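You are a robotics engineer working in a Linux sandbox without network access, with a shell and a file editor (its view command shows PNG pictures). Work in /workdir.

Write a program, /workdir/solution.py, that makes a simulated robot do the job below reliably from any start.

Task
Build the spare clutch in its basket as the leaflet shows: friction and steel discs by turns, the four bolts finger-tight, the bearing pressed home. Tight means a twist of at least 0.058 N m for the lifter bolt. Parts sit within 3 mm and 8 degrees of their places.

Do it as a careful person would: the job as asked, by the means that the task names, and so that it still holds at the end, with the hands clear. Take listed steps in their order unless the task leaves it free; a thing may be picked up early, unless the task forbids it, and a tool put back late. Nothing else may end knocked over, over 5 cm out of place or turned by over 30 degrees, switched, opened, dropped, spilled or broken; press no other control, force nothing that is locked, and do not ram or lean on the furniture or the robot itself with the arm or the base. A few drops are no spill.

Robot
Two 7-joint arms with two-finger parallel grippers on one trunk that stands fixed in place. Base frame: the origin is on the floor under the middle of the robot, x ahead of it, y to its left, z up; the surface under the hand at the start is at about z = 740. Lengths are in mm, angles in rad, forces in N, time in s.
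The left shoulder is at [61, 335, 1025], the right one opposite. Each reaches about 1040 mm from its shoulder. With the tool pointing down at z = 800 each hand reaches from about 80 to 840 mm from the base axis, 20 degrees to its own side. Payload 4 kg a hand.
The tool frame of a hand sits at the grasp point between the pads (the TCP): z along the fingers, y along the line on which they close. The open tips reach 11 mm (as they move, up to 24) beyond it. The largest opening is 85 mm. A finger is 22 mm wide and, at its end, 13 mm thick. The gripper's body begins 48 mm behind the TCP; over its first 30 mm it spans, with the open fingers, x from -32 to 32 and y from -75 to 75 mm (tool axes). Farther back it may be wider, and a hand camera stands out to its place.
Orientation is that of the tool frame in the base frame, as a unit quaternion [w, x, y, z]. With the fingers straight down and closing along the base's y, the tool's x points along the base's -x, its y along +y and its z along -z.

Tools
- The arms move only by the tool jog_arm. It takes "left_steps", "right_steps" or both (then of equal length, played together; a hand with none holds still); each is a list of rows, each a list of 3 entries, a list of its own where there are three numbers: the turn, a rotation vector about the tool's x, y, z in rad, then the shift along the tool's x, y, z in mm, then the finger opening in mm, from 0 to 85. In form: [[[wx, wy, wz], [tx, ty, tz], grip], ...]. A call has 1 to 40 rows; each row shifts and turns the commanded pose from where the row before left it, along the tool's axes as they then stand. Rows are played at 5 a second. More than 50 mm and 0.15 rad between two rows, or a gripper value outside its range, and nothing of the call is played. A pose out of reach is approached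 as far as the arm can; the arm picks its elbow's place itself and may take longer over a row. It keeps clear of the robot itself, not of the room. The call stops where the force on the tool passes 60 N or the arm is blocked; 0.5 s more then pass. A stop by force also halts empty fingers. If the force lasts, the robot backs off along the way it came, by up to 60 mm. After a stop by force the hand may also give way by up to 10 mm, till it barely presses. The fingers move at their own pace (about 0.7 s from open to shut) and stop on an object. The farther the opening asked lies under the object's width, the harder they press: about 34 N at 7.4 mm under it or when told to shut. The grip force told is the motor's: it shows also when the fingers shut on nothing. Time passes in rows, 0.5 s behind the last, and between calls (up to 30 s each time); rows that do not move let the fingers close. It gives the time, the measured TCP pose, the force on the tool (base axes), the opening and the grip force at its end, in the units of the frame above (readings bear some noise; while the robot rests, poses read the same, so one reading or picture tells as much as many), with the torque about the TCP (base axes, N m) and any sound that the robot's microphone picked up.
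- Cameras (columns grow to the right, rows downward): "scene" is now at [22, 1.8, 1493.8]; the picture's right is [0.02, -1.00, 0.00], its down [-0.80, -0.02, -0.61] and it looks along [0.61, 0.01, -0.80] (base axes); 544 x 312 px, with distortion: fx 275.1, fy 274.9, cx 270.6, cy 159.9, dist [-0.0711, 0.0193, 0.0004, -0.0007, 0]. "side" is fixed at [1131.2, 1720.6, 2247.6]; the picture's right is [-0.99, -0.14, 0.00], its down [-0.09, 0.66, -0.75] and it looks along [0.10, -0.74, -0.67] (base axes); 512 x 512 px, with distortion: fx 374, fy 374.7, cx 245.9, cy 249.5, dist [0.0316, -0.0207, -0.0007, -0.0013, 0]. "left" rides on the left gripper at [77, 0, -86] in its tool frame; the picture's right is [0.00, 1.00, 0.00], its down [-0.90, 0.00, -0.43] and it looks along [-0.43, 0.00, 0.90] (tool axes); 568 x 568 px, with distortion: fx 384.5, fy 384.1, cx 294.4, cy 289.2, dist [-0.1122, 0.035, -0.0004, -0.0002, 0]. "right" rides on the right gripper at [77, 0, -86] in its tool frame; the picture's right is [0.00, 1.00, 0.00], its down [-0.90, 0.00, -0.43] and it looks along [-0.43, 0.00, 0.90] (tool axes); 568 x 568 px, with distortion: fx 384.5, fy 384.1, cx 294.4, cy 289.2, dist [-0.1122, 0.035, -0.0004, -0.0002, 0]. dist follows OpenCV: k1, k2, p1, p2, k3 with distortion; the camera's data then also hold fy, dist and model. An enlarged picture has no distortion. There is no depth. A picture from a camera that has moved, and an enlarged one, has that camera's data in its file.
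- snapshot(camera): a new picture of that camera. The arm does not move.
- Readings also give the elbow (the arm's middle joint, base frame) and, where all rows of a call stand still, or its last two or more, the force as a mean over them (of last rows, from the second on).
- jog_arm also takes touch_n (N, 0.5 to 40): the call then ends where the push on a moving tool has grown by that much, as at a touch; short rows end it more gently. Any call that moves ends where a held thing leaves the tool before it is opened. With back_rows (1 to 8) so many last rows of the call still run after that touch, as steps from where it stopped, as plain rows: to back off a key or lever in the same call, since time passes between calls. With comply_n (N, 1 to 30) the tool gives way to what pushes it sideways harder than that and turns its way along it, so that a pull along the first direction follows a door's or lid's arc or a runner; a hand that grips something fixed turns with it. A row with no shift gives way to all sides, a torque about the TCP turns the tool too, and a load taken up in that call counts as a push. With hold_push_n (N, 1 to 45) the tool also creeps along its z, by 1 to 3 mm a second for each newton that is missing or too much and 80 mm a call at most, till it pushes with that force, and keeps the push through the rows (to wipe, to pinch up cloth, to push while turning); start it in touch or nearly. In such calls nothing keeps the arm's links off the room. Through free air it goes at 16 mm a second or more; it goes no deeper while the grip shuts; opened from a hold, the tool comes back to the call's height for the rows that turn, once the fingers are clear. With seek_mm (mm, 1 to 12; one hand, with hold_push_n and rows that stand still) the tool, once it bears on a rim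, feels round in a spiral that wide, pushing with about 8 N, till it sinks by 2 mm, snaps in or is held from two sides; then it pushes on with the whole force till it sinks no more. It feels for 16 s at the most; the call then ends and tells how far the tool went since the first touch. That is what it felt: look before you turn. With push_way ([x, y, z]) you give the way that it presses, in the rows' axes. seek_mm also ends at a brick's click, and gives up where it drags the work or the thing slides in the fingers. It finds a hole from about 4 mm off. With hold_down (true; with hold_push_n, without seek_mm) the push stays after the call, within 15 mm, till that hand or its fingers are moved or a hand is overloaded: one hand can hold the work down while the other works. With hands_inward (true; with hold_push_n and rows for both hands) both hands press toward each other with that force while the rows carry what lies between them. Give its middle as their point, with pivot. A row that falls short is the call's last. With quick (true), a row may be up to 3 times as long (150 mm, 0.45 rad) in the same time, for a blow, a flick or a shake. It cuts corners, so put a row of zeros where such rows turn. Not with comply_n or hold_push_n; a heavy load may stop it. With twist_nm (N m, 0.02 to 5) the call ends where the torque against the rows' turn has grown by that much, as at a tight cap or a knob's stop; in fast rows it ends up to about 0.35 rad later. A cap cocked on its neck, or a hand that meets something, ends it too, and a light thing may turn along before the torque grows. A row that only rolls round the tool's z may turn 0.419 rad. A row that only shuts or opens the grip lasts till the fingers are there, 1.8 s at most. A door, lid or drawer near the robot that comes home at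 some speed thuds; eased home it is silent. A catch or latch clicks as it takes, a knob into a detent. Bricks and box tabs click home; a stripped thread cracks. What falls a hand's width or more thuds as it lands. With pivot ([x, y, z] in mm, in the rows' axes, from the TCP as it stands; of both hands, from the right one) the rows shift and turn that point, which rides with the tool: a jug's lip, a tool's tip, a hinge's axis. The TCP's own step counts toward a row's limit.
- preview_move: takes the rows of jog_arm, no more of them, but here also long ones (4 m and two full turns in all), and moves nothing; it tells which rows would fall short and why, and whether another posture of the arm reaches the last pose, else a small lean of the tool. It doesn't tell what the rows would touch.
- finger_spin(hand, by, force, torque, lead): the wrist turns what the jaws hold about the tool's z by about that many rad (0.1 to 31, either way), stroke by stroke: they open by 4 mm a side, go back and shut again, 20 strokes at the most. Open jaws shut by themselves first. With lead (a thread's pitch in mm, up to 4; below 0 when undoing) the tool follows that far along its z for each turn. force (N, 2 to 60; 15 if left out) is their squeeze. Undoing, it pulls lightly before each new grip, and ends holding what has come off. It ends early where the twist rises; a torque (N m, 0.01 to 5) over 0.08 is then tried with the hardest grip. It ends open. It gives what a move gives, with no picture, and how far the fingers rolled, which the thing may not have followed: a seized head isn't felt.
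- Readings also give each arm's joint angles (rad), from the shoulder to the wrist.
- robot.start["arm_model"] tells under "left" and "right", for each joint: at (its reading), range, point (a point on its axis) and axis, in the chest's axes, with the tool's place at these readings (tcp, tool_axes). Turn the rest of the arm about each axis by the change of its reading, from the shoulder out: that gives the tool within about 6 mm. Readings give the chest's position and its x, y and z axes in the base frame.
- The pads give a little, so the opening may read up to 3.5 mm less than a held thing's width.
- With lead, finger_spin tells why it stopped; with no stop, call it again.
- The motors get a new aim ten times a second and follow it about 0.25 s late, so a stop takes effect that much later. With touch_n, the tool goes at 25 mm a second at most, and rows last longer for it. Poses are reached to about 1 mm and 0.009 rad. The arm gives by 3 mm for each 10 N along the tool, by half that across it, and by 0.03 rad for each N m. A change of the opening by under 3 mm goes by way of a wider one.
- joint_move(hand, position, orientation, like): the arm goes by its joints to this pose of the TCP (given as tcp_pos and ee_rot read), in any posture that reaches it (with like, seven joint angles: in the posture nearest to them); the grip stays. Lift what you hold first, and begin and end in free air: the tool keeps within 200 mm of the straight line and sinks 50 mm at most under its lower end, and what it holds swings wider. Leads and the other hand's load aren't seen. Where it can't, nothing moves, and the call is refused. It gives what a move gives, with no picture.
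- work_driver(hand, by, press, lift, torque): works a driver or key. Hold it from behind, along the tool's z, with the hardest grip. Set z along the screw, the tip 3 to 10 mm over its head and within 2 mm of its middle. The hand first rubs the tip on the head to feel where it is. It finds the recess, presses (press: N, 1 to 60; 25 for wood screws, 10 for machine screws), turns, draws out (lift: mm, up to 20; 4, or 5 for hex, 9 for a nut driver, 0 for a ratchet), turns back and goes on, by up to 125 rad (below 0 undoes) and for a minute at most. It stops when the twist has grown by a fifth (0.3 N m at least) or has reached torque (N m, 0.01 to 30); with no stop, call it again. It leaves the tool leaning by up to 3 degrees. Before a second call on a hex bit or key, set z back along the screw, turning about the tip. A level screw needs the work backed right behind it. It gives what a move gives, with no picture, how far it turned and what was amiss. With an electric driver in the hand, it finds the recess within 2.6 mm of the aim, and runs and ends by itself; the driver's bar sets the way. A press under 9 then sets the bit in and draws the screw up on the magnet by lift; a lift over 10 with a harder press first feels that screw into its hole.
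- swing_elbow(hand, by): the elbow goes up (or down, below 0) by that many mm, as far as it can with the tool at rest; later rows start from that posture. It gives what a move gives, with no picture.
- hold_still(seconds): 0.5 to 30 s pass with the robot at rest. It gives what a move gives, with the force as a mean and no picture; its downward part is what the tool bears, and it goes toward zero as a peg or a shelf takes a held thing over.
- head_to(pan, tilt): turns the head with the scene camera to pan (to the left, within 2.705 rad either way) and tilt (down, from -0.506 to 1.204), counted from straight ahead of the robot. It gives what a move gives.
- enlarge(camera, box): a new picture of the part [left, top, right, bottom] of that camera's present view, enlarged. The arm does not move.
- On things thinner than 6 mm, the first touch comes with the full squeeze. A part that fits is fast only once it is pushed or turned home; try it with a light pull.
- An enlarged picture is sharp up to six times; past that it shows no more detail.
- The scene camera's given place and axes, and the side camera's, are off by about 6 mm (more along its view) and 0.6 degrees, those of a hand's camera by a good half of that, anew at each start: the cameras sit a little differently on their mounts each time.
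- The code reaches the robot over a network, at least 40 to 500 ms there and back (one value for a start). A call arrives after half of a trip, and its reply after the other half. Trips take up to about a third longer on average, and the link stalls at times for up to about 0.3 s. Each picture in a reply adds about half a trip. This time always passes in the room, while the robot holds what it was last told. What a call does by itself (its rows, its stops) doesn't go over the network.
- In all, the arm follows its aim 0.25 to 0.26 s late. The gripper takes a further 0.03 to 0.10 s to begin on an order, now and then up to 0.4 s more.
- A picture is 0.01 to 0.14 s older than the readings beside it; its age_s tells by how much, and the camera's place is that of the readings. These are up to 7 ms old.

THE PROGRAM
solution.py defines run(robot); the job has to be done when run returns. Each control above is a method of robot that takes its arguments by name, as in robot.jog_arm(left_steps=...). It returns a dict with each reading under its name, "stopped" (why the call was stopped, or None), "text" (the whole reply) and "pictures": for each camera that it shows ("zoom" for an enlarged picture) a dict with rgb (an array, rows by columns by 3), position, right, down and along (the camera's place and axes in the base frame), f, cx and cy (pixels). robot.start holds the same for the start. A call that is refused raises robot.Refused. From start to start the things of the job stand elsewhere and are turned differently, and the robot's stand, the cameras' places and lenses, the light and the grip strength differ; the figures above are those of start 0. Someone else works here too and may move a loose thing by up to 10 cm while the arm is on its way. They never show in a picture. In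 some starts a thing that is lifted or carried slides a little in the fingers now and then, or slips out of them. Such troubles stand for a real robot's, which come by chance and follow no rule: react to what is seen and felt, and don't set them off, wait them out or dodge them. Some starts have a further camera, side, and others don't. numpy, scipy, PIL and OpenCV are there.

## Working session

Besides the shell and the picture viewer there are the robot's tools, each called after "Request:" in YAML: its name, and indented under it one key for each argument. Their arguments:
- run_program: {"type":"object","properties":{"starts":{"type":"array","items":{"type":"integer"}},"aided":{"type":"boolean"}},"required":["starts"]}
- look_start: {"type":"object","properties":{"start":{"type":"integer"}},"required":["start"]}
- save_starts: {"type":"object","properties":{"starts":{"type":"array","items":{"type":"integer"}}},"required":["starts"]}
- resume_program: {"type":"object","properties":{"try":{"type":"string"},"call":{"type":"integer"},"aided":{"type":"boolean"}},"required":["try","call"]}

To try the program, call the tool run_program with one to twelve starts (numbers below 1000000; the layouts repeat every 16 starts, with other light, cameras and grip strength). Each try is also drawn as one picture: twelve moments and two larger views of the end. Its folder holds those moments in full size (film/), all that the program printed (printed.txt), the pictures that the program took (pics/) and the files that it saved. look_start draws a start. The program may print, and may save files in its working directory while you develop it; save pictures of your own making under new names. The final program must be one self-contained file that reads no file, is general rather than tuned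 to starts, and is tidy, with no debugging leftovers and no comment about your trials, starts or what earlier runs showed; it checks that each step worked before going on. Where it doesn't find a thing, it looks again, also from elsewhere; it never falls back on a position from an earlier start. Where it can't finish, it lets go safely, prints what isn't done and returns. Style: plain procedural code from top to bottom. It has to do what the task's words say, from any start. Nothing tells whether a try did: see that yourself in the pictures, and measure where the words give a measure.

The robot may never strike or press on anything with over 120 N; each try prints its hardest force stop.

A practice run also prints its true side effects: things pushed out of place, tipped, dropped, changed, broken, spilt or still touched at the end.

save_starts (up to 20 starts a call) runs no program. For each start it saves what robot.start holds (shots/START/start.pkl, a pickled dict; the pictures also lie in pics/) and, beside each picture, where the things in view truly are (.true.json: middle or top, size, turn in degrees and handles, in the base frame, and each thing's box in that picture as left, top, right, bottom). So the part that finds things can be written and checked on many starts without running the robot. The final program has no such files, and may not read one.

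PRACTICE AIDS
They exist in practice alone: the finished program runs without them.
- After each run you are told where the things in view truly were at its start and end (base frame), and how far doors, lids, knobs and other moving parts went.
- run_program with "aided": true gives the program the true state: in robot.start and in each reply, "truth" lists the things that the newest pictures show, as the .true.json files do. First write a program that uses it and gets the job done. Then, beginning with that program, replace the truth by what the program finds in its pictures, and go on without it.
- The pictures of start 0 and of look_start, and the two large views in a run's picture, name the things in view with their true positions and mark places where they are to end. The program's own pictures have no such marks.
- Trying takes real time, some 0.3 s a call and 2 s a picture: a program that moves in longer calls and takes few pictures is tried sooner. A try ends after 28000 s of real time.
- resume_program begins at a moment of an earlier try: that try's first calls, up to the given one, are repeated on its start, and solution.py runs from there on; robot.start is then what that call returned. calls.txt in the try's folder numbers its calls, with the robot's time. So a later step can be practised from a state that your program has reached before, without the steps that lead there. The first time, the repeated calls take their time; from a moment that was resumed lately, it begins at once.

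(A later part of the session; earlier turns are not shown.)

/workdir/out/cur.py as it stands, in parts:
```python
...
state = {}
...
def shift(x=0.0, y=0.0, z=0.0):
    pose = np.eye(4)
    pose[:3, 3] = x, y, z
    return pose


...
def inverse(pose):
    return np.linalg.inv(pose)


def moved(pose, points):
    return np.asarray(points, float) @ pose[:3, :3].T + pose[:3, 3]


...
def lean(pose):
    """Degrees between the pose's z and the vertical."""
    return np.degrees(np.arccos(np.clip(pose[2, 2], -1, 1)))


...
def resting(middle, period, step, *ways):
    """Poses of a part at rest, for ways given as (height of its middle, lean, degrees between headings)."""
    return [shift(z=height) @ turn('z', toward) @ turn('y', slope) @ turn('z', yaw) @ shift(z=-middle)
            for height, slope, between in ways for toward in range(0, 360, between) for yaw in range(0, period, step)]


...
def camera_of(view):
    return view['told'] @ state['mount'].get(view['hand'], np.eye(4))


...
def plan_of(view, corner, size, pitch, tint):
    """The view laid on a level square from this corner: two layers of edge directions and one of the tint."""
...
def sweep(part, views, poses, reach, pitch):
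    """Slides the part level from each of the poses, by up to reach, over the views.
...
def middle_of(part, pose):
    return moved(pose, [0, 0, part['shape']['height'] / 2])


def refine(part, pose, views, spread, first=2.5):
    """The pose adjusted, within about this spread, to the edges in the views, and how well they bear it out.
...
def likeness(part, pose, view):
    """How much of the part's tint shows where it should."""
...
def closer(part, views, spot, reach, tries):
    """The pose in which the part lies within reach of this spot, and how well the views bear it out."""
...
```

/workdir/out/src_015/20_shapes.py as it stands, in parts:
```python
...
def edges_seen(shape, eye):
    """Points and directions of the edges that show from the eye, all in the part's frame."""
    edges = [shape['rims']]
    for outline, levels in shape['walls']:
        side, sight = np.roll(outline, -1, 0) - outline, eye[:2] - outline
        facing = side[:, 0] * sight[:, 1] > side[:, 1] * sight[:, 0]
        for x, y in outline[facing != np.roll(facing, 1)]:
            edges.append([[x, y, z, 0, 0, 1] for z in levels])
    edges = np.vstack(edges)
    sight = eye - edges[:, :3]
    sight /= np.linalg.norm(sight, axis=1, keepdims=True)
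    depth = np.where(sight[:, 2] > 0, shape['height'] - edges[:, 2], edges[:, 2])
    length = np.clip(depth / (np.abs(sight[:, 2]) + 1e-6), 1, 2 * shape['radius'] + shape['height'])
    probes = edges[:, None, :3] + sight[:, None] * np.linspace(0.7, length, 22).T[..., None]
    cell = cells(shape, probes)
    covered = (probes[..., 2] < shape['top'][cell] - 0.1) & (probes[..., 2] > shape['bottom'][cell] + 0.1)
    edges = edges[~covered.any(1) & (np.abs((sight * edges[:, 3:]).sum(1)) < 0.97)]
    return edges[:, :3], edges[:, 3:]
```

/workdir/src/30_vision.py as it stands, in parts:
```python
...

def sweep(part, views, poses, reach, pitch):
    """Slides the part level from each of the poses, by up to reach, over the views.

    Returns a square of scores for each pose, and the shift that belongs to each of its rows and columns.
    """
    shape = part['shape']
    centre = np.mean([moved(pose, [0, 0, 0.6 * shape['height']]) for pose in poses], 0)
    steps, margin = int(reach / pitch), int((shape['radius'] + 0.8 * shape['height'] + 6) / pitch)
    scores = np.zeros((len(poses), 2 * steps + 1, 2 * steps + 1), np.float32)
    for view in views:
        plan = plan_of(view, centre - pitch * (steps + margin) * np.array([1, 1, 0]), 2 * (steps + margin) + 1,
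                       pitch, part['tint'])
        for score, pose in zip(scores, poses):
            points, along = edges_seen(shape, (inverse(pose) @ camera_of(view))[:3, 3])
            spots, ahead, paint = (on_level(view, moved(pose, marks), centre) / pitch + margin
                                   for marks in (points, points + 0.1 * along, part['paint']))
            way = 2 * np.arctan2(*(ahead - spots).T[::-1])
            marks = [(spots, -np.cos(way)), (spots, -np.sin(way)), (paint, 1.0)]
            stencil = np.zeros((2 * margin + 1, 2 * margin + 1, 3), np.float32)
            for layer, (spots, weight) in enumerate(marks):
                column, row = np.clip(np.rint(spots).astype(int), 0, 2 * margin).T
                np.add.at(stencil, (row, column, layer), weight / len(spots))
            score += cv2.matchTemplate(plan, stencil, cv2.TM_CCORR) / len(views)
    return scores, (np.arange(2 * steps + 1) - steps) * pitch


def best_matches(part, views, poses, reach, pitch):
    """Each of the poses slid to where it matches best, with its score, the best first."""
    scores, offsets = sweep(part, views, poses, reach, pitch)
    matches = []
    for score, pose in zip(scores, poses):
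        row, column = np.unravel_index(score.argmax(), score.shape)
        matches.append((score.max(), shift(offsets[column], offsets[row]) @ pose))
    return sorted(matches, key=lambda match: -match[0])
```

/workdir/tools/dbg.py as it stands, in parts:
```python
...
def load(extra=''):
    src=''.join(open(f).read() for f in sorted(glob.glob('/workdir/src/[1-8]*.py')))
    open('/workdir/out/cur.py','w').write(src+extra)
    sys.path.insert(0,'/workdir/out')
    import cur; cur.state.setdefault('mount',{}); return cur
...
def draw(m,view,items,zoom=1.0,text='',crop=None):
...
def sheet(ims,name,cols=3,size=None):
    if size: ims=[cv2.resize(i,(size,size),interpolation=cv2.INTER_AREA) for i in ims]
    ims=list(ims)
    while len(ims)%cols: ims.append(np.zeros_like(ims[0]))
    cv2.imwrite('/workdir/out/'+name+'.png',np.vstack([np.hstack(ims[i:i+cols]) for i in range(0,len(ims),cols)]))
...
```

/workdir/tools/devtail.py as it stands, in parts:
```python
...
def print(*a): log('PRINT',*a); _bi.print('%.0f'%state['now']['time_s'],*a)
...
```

```bash
cd /workdir; cp -r src out/src_018; python - <<'E'
import sys; sys.path.insert(0,'tools'); import dbg,pickle,collections,numpy as np
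m=dbg.load()
v=dbg.V(m,'018_start14',33)
for t in v['d']['truth']:
    if 'steel' in t['name'] or 'basket' in t['name']: print(t)
L=pickle.load(open('out/lying.pkl','rb'))
g=collections.defaultdict(list)
for r,n,c,t,d,by in L: g[r,tuple(np.round(c).astype(int)),round(t)].append((n,int(d)))
for k,x in g.items(): print(k,x[:9],len(x))
E
```

```text
{'name': 'plain steel disc', 'centre': [523.0, 375.0, 752.0], 'size': [106.0, 106.0, 2.0], 'yaw': -90.0, 'tilt': 12, 'foot_top_z': [735.0, 768.0]}
{'name': 'plain steel disc', 'centre': [541.0, 61.0, 795.0], 'size': [106.0, 106.0, 2.0], 'yaw': -80.0, 'tilt': 31, 'foot_top_z': [764.0, 827.0]}
('018_start3', (np.int64(379), np.int64(-509), np.int64(746)), 72) [(84, 246), (85, 235), (86, 375), (87, 185), (88, 231), (89, 374), (98, 240), (112, 204), (113, 196)] 13
('018_start4', (np.int64(512), np.int64(-455), np.int64(747)), 98) [(87, 368), (88, 229), (89, 370), (90, 174), (91, 225), (92, 368), (98, 391), (109, 293), (129, 221)] 9
('018_start6', (np.int64(705), np.int64(-326), np.int64(750)), 28) [(54, 280), (66, 322), (67, 181)] 3
('018_start6', (np.int64(709), np.int64(-330), np.int64(747)), 98) [(70, 271), (78, 225), (79, 224), (81, 227), (82, 224), (91, 280), (107, 247), (109, 236), (119, 281)] 12
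('018_start6', (np.int64(745), np.int64(-392), np.int64(751)), 180) [(81, 253), (82, 250), (83, 378), (91, 252), (92, 325), (105, 220), (106, 175), (107, 228), (108, 180)] 9
('018_start6', (np.int64(745), np.int64(-389), np.int64(751)), 180) [(109, 224), (110, 181), (111, 377), (119, 254), (121, 429), (122, 359), (129, 264), (130, 326), (143, 252)] 10
('018_start8', (np.int64(638), np.int64(-8), np.int64(750)), 31) [(92, 272), (94, 370), (101, 245), (102, 247), (103, 368), (111, 286), (125, 219), (126, 217), (141, 275)] 9
('018_start10', (np.int64(336), np.int64(-282), np.int64(747)), 98) [(84, 219), (85, 355), (86, 331), (87, 174), (88, 217), (89, 220), (90, 362), (91, 331), (99, 301)] 11
('018_start12', (np.int64(566), np.int64(-249), np.int64(747)), 100) [(80, 242), (81, 159), (86, 229), (87, 372), (88, 352), (89, 161), (90, 229), (91, 156), (92, 229)] 20
```

```bash
cd /workdir; cat > out/t1.py <<'E'
import sys; sys.path.insert(0,'tools'); import dbg,pickle,collections,numpy as np
m=dbg.load()
B=m.BOLT
B['lies']=m.resting(13,60,15,(13,0,360))+m.resting(13,60,30,(12,25,45),(6.5,73,15),(6.3,99,15),(8.3,180,360))
L=pickle.load(open('out/lying.pkl','rb'))
for r,n,c,t,d,by in L[int(sys.argv[1])::2]:
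    v=dbg.V(m,r,n); D=v['d']
    if 'survey' not in D['by']: continue
    table=m.shift(*D['point'][:2],m.state['bench'][2,3]); reach=D['radius']/0.82
    few=B['lies'][::len(B['lies'])//6+1]
    sc,off=m.sweep(B,[v],[table@l for l in few],reach,1.5); sc=sc.max(0)
    dx=off[None]+table[0,3]-c[0]; dy=off[:,None]+table[1,3]-c[1]; near=np.hypot(dx,dy)<12
    if not near.any(): continue
    g=sc[near].max()
    pose,sup=m.closer(B,[v],m.shift(c[0]+2,c[1]-2,table[2,3]),14,1)
    print(r[9:],n,'t',t,'d',int(d),'gl %.2f'%g,'rank',(sc[(sc==m.cv2.dilate(sc,np.ones((9,9))))]>g).sum(),'sup %.2f lk %.2f'%(sup,m.likeness(B,pose,v)),'lean %.0f'%m.lean(pose),(m.middle_of(B,pose)-c).round(0))
E
export OMP_NUM_THREADS=1; python out/t1.py 0 > out/a0.txt & python out/t1.py 1 > out/a1.txt; wait; sort -k1,1n -k2,2n out/a0.txt out/a1.txt
```

```text
3 84 t 72 d 246 gl 1.32 rank 0 sup 0.61 lk 0.99 lean 74 [ 1.  1. -1.]
3 85 t 72 d 235 gl 1.19 rank 0 sup 0.70 lk 0.95 lean 77 [ 1.  1. -1.]
3 86 t 72 d 375 gl 1.35 rank 0 sup 0.63 lk 0.92 lean 77 [ 0.  2. -0.]
3 88 t 72 d 231 gl 1.36 rank 0 sup 0.41 lk 0.98 lean 177 [3. 5. 4.]
3 89 t 72 d 374 gl 1.31 rank 0 sup 0.61 lk 0.99 lean 72 [ 1.  2. -0.]
3 98 t 72 d 240 gl 1.34 rank 0 sup 0.49 lk 0.80 lean 0 [-3. -3.  5.]
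3 112 t 72 d 204 gl 1.32 rank 0 sup 0.44 lk 0.89 lean 0 [-3. -3.  5.]
3 114 t 72 d 243 gl 1.38 rank 0 sup 0.50 lk 0.88 lean 0 [-3. -3.  5.]
3 124 t 72 d 250 gl 1.33 rank 0 sup 0.43 lk 0.89 lean 0 [-5. -2.  5.]
3 138 t 72 d 205 gl 1.34 rank 0 sup 0.44 lk 0.89 lean 0 [-3. -3.  5.]
4 87 t 98 d 368 gl 1.32 rank 0 sup 0.51 lk 0.92 lean 27 [-0. -4.  3.]
4 88 t 98 d 229 gl 1.34 rank 0 sup 0.32 lk 0.90 lean 102 [-11.   2.  -1.]
4 89 t 98 d 370 gl 1.45 rank 0 sup 0.54 lk 0.96 lean 25 [-4.  7.  2.]
4 91 t 98 d 225 gl 1.36 rank 0 sup 0.37 lk 0.97 lean 0 [ 1. -3.  4.]
4 92 t 98 d 368 gl 1.38 rank 1 sup 0.43 lk 0.96 lean 25 [-4.  8.  4.]
4 98 t 98 d 391 gl 1.40 rank 0 sup 0.47 lk 0.97 lean 0 [ 2. -2.  4.]
4 109 t 98 d 293 gl 1.33 rank 0 sup 0.38 lk 0.99 lean 0 [-8. -6.  4.]
4 129 t 98 d 221 gl 1.47 rank 0 sup 0.42 lk 1.00 lean 0 [-2. -6.  4.]
6 66 t 28 d 322 gl 1.43 rank 2 sup 0.67 lk 0.94 lean 24 [-1.  0.  1.]
6 70 t 98 d 271 gl 1.35 rank 2 sup 0.67 lk 0.97 lean 100 [ 2. -1. -2.]
6 78 t 98 d 225 gl 1.37 rank 1 sup 0.60 lk 0.99 lean 91 [ 1. -1. -1.]
6 79 t 98 d 224 gl 1.40 rank 1 sup 0.65 lk 0.99 lean 98 [ 2. -1. -2.]
6 81 t 180 d 253 gl 1.52 rank 0 sup 0.63 lk 0.94 lean 178 [ 0. -0. -1.]
6 81 t 98 d 227 gl 1.40 rank 1 sup 0.50 lk 0.99 lean 79 [ 1. -3. -1.]
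6 82 t 180 d 250 gl 1.50 rank 0 sup 0.47 lk 0.92 lean 0 [-3.  3.  1.]
6 82 t 98 d 224 gl 1.40 rank 1 sup 0.65 lk 0.99 lean 98 [ 2. -1. -2.]
6 83 t 180 d 378 gl 1.54 rank 1 sup 0.74 lk 0.96 lean 179 [ 1. -1.  1.]
6 91 t 180 d 252 gl 1.49 rank 0 sup 0.73 lk 0.98 lean 179 [ 0. -1. -1.]
6 91 t 98 d 280 gl 1.32 rank 2 sup 0.46 lk 0.99 lean 0 [  1. -12.   5.]
6 92 t 180 d 325 gl 1.44 rank 0 sup 0.72 lk 0.92 lean 178 [ 0. -1. -0.]
6 105 t 180 d 220 gl 1.53 rank 0 sup 0.76 lk 0.97 lean 175 [ 0. -0. -1.]
6 107 t 180 d 228 gl 1.52 rank 0 sup 0.67 lk 0.97 lean 177 [ 1. -0. -0.]
6 107 t 98 d 247 gl 1.29 rank 2 sup 0.43 lk 0.81 lean 0 [ 9. -9.  4.]
6 109 t 180 d 224 gl 1.59 rank 0 sup 0.69 lk 0.97 lean 177 [ 1. -0.  0.]
6 109 t 98 d 236 gl 1.38 rank 1 sup 0.40 lk 0.92 lean 0 [10. -9.  4.]
6 111 t 180 d 377 gl 1.52 rank 1 sup 0.73 lk 0.95 lean 179 [ 1. -0.  1.]
6 119 t 180 d 254 gl 1.49 rank 0 sup 0.71 lk 0.98 lean 179 [ 0. -1. -1.]
6 119 t 98 d 281 gl 1.31 rank 2 sup 0.50 lk 0.99 lean 20 [  2. -14.   4.]
6 121 t 180 d 429 gl 1.57 rank 0 sup 0.72 lk 0.98 lean 178 [-0. -1. -1.]
6 122 t 180 d 359 gl 1.01 rank 1 sup 0.78 lk 0.64 lean 175 [ 0. -0. -1.]
6 129 t 180 d 264 gl 1.48 rank 0 sup 0.64 lk 0.99 lean 178 [-0. -0. -0.]
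6 129 t 98 d 278 gl 1.33 rank 1 sup 0.44 lk 0.99 lean 23 [  1. -11.   3.]
6 130 t 180 d 326 gl 1.43 rank 1 sup 0.72 lk 0.92 lean 177 [-0. -1. -0.]
6 143 t 180 d 252 gl 1.57 rank 0 sup 0.65 lk 0.99 lean 178 [-0. -1. -1.]
6 143 t 98 d 275 gl 1.50 rank 2 sup 0.41 lk 0.99 lean 0 [ -1. -14.   4.]
6 144 t 180 d 221 gl 1.61 rank 0 sup 0.52 lk 0.96 lean 0 [0. 1. 1.]
8 94 t 31 d 370 gl 1.12 rank 4 sup 0.33 lk 0.88 lean 0 [-4.  0.  1.]
8 103 t 31 d 368 gl 1.12 rank 1 sup 0.47 lk 0.93 lean 0 [-1.  1.  1.]
8 111 t 31 d 286 gl 1.18 rank 0 sup 0.42 lk 0.94 lean 20 [-0.  5. -1.]
8 125 t 31 d 219 gl 1.22 rank 0 sup 0.45 lk 0.91 lean 0 [0. 1. 1.]
8 126 t 31 d 217 gl 1.22 rank 0 sup 0.40 lk 0.96 lean 20 [-0.  4. -0.]
8 141 t 31 d 275 gl 0.99 rank 1 sup 0.36 lk 0.53 lean 0 [-6.  4.  1.]
10 84 t 98 d 219 gl 1.42 rank 1 sup 0.52 lk 0.89 lean 102 [ -5. -19.   1.]
10 85 t 98 d 355 gl 1.25 rank 2 sup 0.42 lk 0.96 lean 0 [-9. -7.  4.]
10 86 t 98 d 331 gl 1.33 rank 1 sup 0.48 lk 0.95 lean 0 [-6. -8.  4.]
10 88 t 98 d 217 gl 1.42 rank 1 sup 0.54 lk 0.99 lean 79 [-1. -2. -0.]
10 89 t 98 d 220 gl 1.41 rank 1 sup 0.53 lk 0.99 lean 78 [-2. -1. -0.]
10 90 t 98 d 362 gl 1.19 rank 2 sup 0.40 lk 0.94 lean 0 [-9. -7.  4.]
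10 91 t 98 d 331 gl 1.34 rank 1 sup 0.43 lk 0.95 lean 0 [ -6. -12.   4.]
10 99 t 98 d 301 gl 1.10 rank 2 sup 0.47 lk 0.84 lean 105 [ -8. -19.   0.]
10 113 t 98 d 244 gl 1.19 rank 2 sup 0.36 lk 0.86 lean 0 [-11.  -6.   4.]
10 114 t 98 d 178 gl 1.03 rank 2 sup 0.36 lk 0.87 lean 0 [-7. -7.  4.]
12 80 t 100 d 242 gl 1.47 rank 0 sup 0.65 lk 1.00 lean 100 [-1. -1. -2.]
12 86 t 100 d 229 gl 1.46 rank 0 sup 0.47 lk 1.00 lean 0 [-4. -6.  4.]
12 87 t 100 d 372 gl 1.47 rank 1 sup 0.47 lk 1.00 lean 21 [-5. -9.  4.]
12 88 t 100 d 352 gl 1.42 rank 0 sup 0.67 lk 1.00 lean 98 [-1. -1. -1.]
12 90 t 100 d 229 gl 1.32 rank 0 sup 0.67 lk 1.00 lean 100 [-1. -1. -3.]
12 92 t 100 d 229 gl 1.33 rank 0 sup 0.67 lk 1.00 lean 100 [-1. -1. -2.]
12 94 t 100 d 369 gl 1.53 rank 0 sup 0.53 lk 1.00 lean 177 [-7. -4.  4.]
12 96 t 100 d 239 gl 1.57 rank 0 sup 0.41 lk 1.00 lean 0 [-8. -6.  4.]
12 97 t 100 d 382 gl 1.49 rank 2 sup 0.59 lk 0.94 lean 173 [-7. -5.  4.]
12 99 t 100 d 375 gl 1.44 rank 0 sup 0.46 lk 0.99 lean 0 [-11.  -4.   4.]
12 107 t 100 d 292 gl 1.36 rank 0 sup 0.45 lk 1.00 lean 21 [-5. -9.  4.]
12 109 t 100 d 335 gl 1.50 rank 2 sup 0.55 lk 1.00 lean 98 [ 0. -1. -0.]
12 121 t 100 d 210 gl 1.50 rank 1 sup 0.38 lk 1.00 lean 176 [-7. -4.  4.]
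12 122 t 100 d 282 gl 1.22 rank 1 sup 0.48 lk 0.78 lean 178 [-10.  -4.   4.]
```

```bash
cd /workdir; cat > out/t2.py <<'E'
import sys; sys.path.insert(0,'tools'); import dbg,pickle,collections,numpy as np,cv2
m=dbg.load()
B=m.BOLT
L={(r,n,round(t)):c for r,n,c,t,d,by in pickle.load(open('out/lying.pkl','rb'))}
ims=[];ts=[]
for r,n,t in ((3,88,72),(3,112,72),(4,88,98),(4,129,98),(6,109,98),(8,125,31),(10,84,98),(12,96,100)):
    r='018_start%d'%r; c=np.array(L[r,n,t]); v=dbg.V(m,r,n)
    P=m.plan_of(v,c-[24,24,0],161,0.3,'dark')
    tc=m.inverse(m.camera_of(v)); lay=v['lens']@np.c_[tc[:3,:2]*0.3,m.moved(tc,c-[24,24,0])]
    im=cv2.warpPerspective(v['image']-25,lay,(161,161),flags=cv2.INTER_LINEAR|cv2.WARP_INVERSE_MAP)
    ims.append(np.clip((np.clip(im,0,255)/255)**0.6*255,0,255).astype(np.uint8)[:,:,::-1]); ts.append(np.repeat((P[...,2:]*255).astype(np.uint8),3,2))
dbg.sheet(ims[:4]+ts[:4]+ims[4:]+ts[4:],'a',4,240)
E
python out/t2.py
```

```text
(no output)
```

View /workdir/out/a.png

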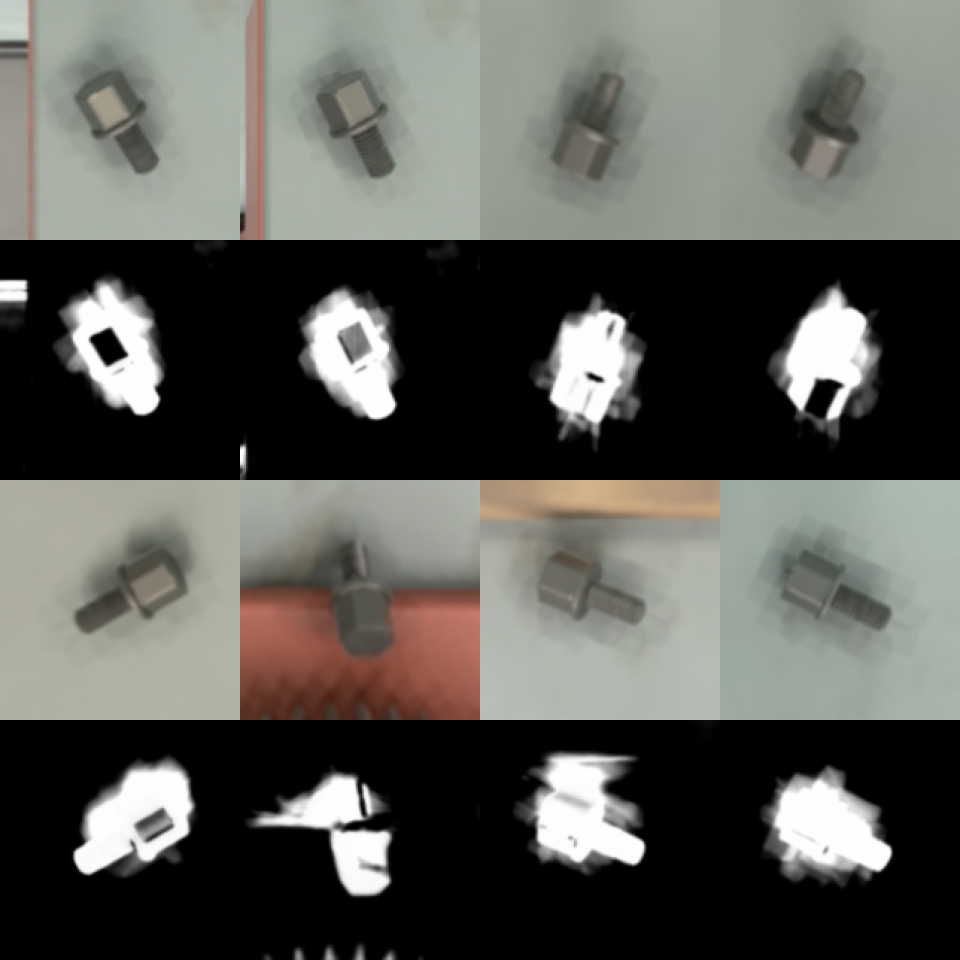

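```bash
cd /workdir; python - <<'E'
import re
s=open('src/30_vision.py').read()
s=s.replace("def sweep(part, views, poses, reach, pitch):","def sweep(part, views, poses, reach, pitch, colour=1.0):")
s=s.replace("(paint, 1.0)]","(paint, colour)]")
s=s.replace("def best_matches(part, views, poses, reach, pitch):","def best_matches(part, views, poses, reach, pitch, colour=1.0):")
s=s.replace("scores, offsets = sweep(part, views, poses, reach, pitch)\n    matches","scores, offsets = sweep(part, views, poses, reach, pitch, colour)\n    matches")
open('src/30_vision.py','w').write(s)
E
cat > out/t1.py <<'E'
import sys; sys.path.insert(0,'tools'); import dbg,pickle,collections,numpy as np
m=dbg.load()
B=m.BOLT
B['lies']=m.resting(13,60,15,(13,0,360))+m.resting(13,60,30,(12,25,45),(6.5,73,15),(6.3,99,15),(8.3,180,360))
L=pickle.load(open('out/lying.pkl','rb'))
for r,n,c,t,d,by in L[int(sys.argv[1])::2]:
    v=dbg.V(m,r,n); D=v['d']
    if 'survey' not in D['by']: continue
    spot=m.shift(c[0]+2,c[1]-2,m.state['bench'][2,3]); out=''
    for col in (0.0,0.15,0.4):
        M=m.best_matches(B,[v],[spot@l for l in B['lies']],14,0.6,col)
        F=[m.refine(B,p,[v],m.FREE) for s,p in M[:6]]
        ok=[abs(m.lean(p)-t)<20 and np.linalg.norm((m.middle_of(B,p)-c)[:2])<3.5 for p,s in F]
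        b=int(np.argmax([s for p,s in F]))
        out+=' | %s %d %.2f %3.0f'%(''.join('#' if o else '.' for o in ok),ok[b],F[b][1],m.lean(F[b][0]))
    print(r[9:],n,'t',t,'d',int(d),out)
E
export OMP_NUM_THREADS=1; python out/t1.py 0 > out/a0.txt & python out/t1.py 1 > out/a1.txt; wait; sort -k1,1n -k2,2n out/a0.txt out/a1.txt > out/a.txt; awk '{a+=$9;b+=$14;c+=$19; a1+=substr($8,1,1)=="#"; b1+=substr($13,1,1)=="#"; c1+=substr($18,1,1)=="#"} END {print NR,a,b,c,a1,b1,c1}' out/a.txt; awk '$14==0 || substr($13,1,2)==".."' out/a.txt
```

```text
77 48 46 42 26 27 28
3 88 t 72 d 231  | .....# 1 0.75  74 | .....# 1 0.75  74 | ...... 0 0.56 177
3 98 t 72 d 240  | ..#... 1 0.77  72 | ..#... 1 0.77  72 | ...... 0 0.56 178
3 112 t 72 d 204  | ...... 0 0.52  24 | ...... 0 0.52  24 | ...... 0 0.52  24
3 124 t 72 d 250  | ...... 0 0.47   5 | ...... 0 0.47   5 | ...... 0 0.47  25
3 138 t 72 d 205  | ...... 0 0.51   6 | ...... 0 0.52   6 | ...... 0 0.52   6
4 87 t 98 d 368  | ...... 0 0.56  27 | ...... 0 0.56  27 | ...... 0 0.56  27
4 88 t 98 d 229  | ...... 0 0.38 102 | ...... 0 0.38 102 | ...... 0 0.40  80
4 89 t 98 d 370  | ...... 0 0.60  25 | ...... 0 0.60  25 | ...... 0 0.60  25
4 91 t 98 d 225  | ...... 0 0.39  22 | ...... 0 0.39  22 | ...... 0 0.39  22
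4 92 t 98 d 368  | ...... 0 0.48  25 | ...... 0 0.48  25 | ...... 0 0.50  27
4 98 t 98 d 391  | ...... 0 0.50  28 | ...... 0 0.51  22 | ...... 0 0.53  25
4 109 t 98 d 293  | ...#.. 1 0.64  94 | ...... 0 0.42  98 | ...... 0 0.42  98
4 129 t 98 d 221  | ...... 0 0.52 173 | ...... 0 0.52 173 | ...... 0 0.52 173
6 81 t 180 d 253  | ...#.. 1 0.68 178 | ..#... 1 0.68 178 | #..... 1 0.68 178
6 82 t 180 d 250  | .#.#.. 1 0.60 178 | ..##.. 1 0.60 178 | ..#.#. 1 0.60 178
6 91 t 98 d 280  | ..##.. 1 0.67  95 | ..##.. 1 0.67  95 | ..##.. 1 0.67  95
6 107 t 98 d 247  | ...... 0 0.46   5 | ...... 0 0.46   5 | ...... 0 0.46   5
6 109 t 98 d 236  | .....# 1 0.62  99 | ...... 0 0.47  22 | ...... 0 0.47  22
6 119 t 98 d 281  | ..##.. 1 0.68  94 | ..##.. 1 0.68  94 | ..##.. 1 0.68  94
6 122 t 180 d 359  | ....## 1 0.82 174 | ...#.# 1 0.82 174 | ...#.# 1 0.82 174
6 129 t 98 d 278  | ...... 0 0.49  23 | ...... 0 0.49  23 | ...... 0 0.49  23
6 143 t 98 d 275  | ..##.. 1 0.64  95 | ..##.. 1 0.64  95 | ..##.. 1 0.64  95
6 144 t 180 d 221  | ...... 0 0.64  25 | ...... 0 0.64  25 | ...... 0 0.64  25
8 111 t 31 d 286  | ...... 0 0.52  68 | ...... 0 0.47  20 | ...... 0 0.47  20
8 125 t 31 d 219  | ...... 0 0.44  20 | ...... 0 0.45   3 | ...... 0 0.44  20
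8 126 t 31 d 217  | ....#. 0 0.49  66 | ...#.. 0 0.45  20 | ...... 0 0.45  20
8 141 t 31 d 275  | ...... 0 0.47 103 | ...... 0 0.47  96 | ...... 0 0.47  96
10 84 t 98 d 219  | ...... 0 0.61 103 | ...... 0 0.59  78 | ...... 0 0.59  78
10 85 t 98 d 355  | ...... 0 0.53   0 | ...... 0 0.46  25 | ...... 0 0.46  25
10 86 t 98 d 331  | ...... 0 0.45   1 | ...... 0 0.45   1 | ...... 0 0.45   1
10 90 t 98 d 362  | ....#. 1 0.56  98 | .....# 1 0.56  98 | ...... 0 0.51  32
10 91 t 98 d 331  | ...... 0 0.49  18 | ...... 0 0.49  18 | ...... 0 0.49  18
10 113 t 98 d 244  | ...... 0 0.55  25 | ...... 0 0.55  25 | ...... 0 0.53  23
10 114 t 98 d 178  | ...... 0 0.45   8 | ...... 0 0.45   8 | ...... 0 0.45   8
12 86 t 100 d 229  | ..##.. 1 0.65  95 | ..##.. 1 0.65  95 | ..##.. 1 0.65  95
12 87 t 100 d 372  | ...... 0 0.52  21 | ...... 0 0.52  21 | ...... 0 0.52  21
12 94 t 100 d 369  | ...... 0 0.58 177 | ...... 0 0.58 177 | ...... 0 0.58 177
12 96 t 100 d 239  | ...... 0 0.44 175 | ...... 0 0.44 175 | ...... 0 0.44 175
12 97 t 100 d 382  | ...... 0 0.64 173 | ...... 0 0.64 173 | ...... 0 0.64 173
12 99 t 100 d 375  | ...... 0 0.48   3 | ...... 0 0.48   3 | ...... 0 0.48   3
12 107 t 100 d 292  | ....## 1 0.63 101 | ...#.# 1 0.63 101 | ...#.# 1 0.63 101
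12 121 t 100 d 210  | ...... 0 0.43 176 | ...... 0 0.43 176 | ...... 0 0.43 176
```

```bash
cd /workdir; cat > out/t2.py <<'E'
import sys; sys.path.insert(0,'tools'); import dbg,pickle,collections,numpy as np,cv2
m=dbg.load()
B=m.BOLT
B['lies']=m.resting(13,60,15,(13,0,360))+m.resting(13,60,30,(12,25,45),(6.5,73,15),(6.3,99,15),(8.3,180,360))
L={(r,n,round(t)):c for r,n,c,t,d,by in pickle.load(open('out/lying.pkl','rb'))}
ims=[];ts=[]
for r,n,t in ((3,112,72),(4,88,98),(4,129,98),(12,96,100)):
    r='018_start%d'%r; c=np.array(L[r,n,t]); v=dbg.V(m,r,n)
    spot=m.shift(c[0],c[1],m.state['bench'][2,3])
    M=m.best_matches(B,[v],[spot@l for l in B['lies']],14,0.6,0)
    good=[(i,s,p) for i,(s,p) in enumerate(M) if abs(m.lean(p)-t)<10 and np.linalg.norm((m.middle_of(B,p)-c)[:2])<3.5]
    print([round(float(s),2) for s,p in M[:3]],[(i,round(float(s),2),round(m.refine(B,p,[v],m.FREE)[1],2)) for i,s,p in good[:4]])
    ims.append(dbg.draw(m,v,[(B['shape'],M[0][1])],3,'',240))
    p=m.refine(B,good[0][2],[v],m.FREE)[0] if good else M[1][1]
    ims.append(dbg.draw(m,v,[(B['shape'],p)],3,'',240))
    P=m.plan_of(v,c-[18,18,0],61,0.6,'dark')
    hsv=np.dstack([(np.degrees(np.arctan2(P[...,1],P[...,0]))%360/2),np.full((61,61),255),np.hypot(P[...,0],P[...,1])*255]).astype(np.uint8)
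    ims.append(cv2.resize(cv2.cvtColor(hsv,cv2.COLOR_HSV2BGR),(240,240),interpolation=cv2.INTER_NEAREST))
dbg.sheet(ims,'a',3,240)
E
python out/t2.py
```

```text
[0.46, 0.46, 0.45] [(6, 0.43, np.float64(0.7)), (10, 0.4, np.float64(0.68)), (36, 0.26, np.float64(0.7)), (37, 0.26, np.float64(0.7))]
[0.37, 0.34, 0.34] [(5, 0.33, np.float64(0.33)), (7, 0.32, np.float64(0.31)), (30, 0.22, np.float64(0.54)), (41, 0.2, np.float64(0.52))]
[0.42, 0.4, 0.4] [(16, 0.32, np.float64(0.55)), (23, 0.3, np.float64(0.61)), (25, 0.3, np.float64(0.62)), (37, 0.26, np.float64(0.53))]
[0.42, 0.41, 0.4] [(16, 0.27, np.float64(0.58)), (28, 0.24, np.float64(0.64)), (111, 0.13, np.float64(0.27)), (112, 0.13, np.float64(0.4))]
```

View /workdir/out/a.png

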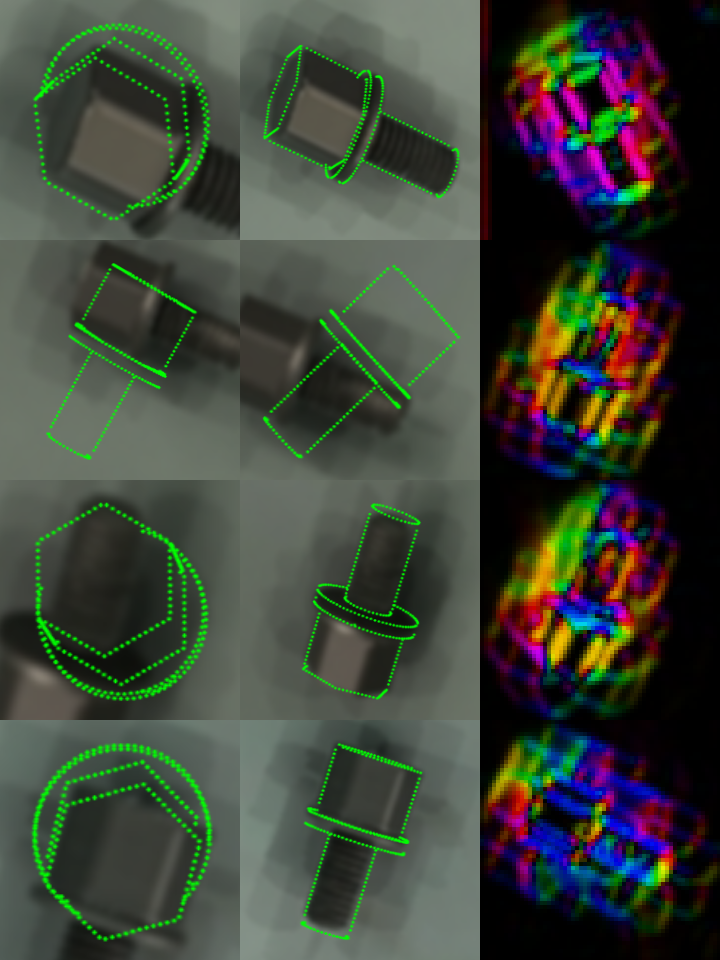

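```bash
cd /workdir; python - <<'E'
s=open('src/20_shapes.py').read()
s=s.replace("""    edges = edges[~covered.any(1) & (np.abs((sight * edges[:, 3:]).sum(1)) < 0.97)]
    return edges[:, :3], edges[:, 3:]""","""    shown = ~covered.any(1) & (np.abs((sight * edges[:, 3:]).sum(1)) < 0.97)
    across = np.linalg.svd(eye[None])[2][1:]
    spots = np.rint(sight[shown] @ across.T * np.linalg.norm(eye) / shape['spacing']) @ [1, 4096]
    edges = edges[shown][np.unique(spots, return_index=True)[1]]
    return edges[:, :3], edges[:, 3:]""")
open('src/20_shapes.py','w').write(s)
E
export OMP_NUM_THREADS=1; python out/t1.py 0 > out/a0.txt & python out/t1.py 1 > out/a1.txt; wait; sort -k1,1n -k2,2n out/a0.txt out/a1.txt > out/a.txt; awk '{a+=$9;b+=$14;c+=$19; a1+=substr($8,1,1)=="#"; b1+=substr($13,1,1)=="#"; c1+=substr($18,1,1)=="#"} END {print NR,a,b,c,a1,b1,c1}' out/a.txt; awk '$14==0' out/a.txt | cut -c1-60
```

```text
77 61 61 58 43 43 43
4 88 t 98 d 229  | ...... 0 0.46   6 | ...... 0 0.46   6 | .
4 89 t 98 d 370  | ...... 0 0.53  28 | ...... 0 0.53  26 | .
4 98 t 98 d 391  | ...... 0 0.48  28 | ...... 0 0.48  28 | .
4 129 t 98 d 221  | ...... 0 0.52 174 | ...... 0 0.52 174 | 
6 107 t 98 d 247  | ...... 0 0.47  24 | ...... 0 0.45  26 | 
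6 122 t 180 d 359  | ...... 0 0.65   6 | ...... 0 0.65   6 |
8 111 t 31 d 286  | ...... 0 0.45  70 | ...... 0 0.45  70 | 
8 125 t 31 d 219  | ...... 0 0.41  21 | ...... 0 0.41  21 | 
8 126 t 31 d 217  | ...... 0 0.42  21 | ...... 0 0.42  21 | 
8 141 t 31 d 275  | ...... 0 0.43 102 | ...... 0 0.43 102 | 
10 86 t 98 d 331  | ...... 0 0.46  22 | ...... 0 0.46 175 | 
10 91 t 98 d 331  | ...... 0 0.50  22 | ...... 0 0.50  22 | 
10 114 t 98 d 178  | ...... 0 0.45   7 | ...... 0 0.45   7 |
12 96 t 100 d 239  | ...... 0 0.49  23 | ...... 0 0.49  23 |
12 97 t 100 d 382  | ...... 0 0.61  26 | ...... 0 0.61  26 |
12 121 t 100 d 210  | ...... 0 0.42 176 | ...... 0 0.42 176 
```

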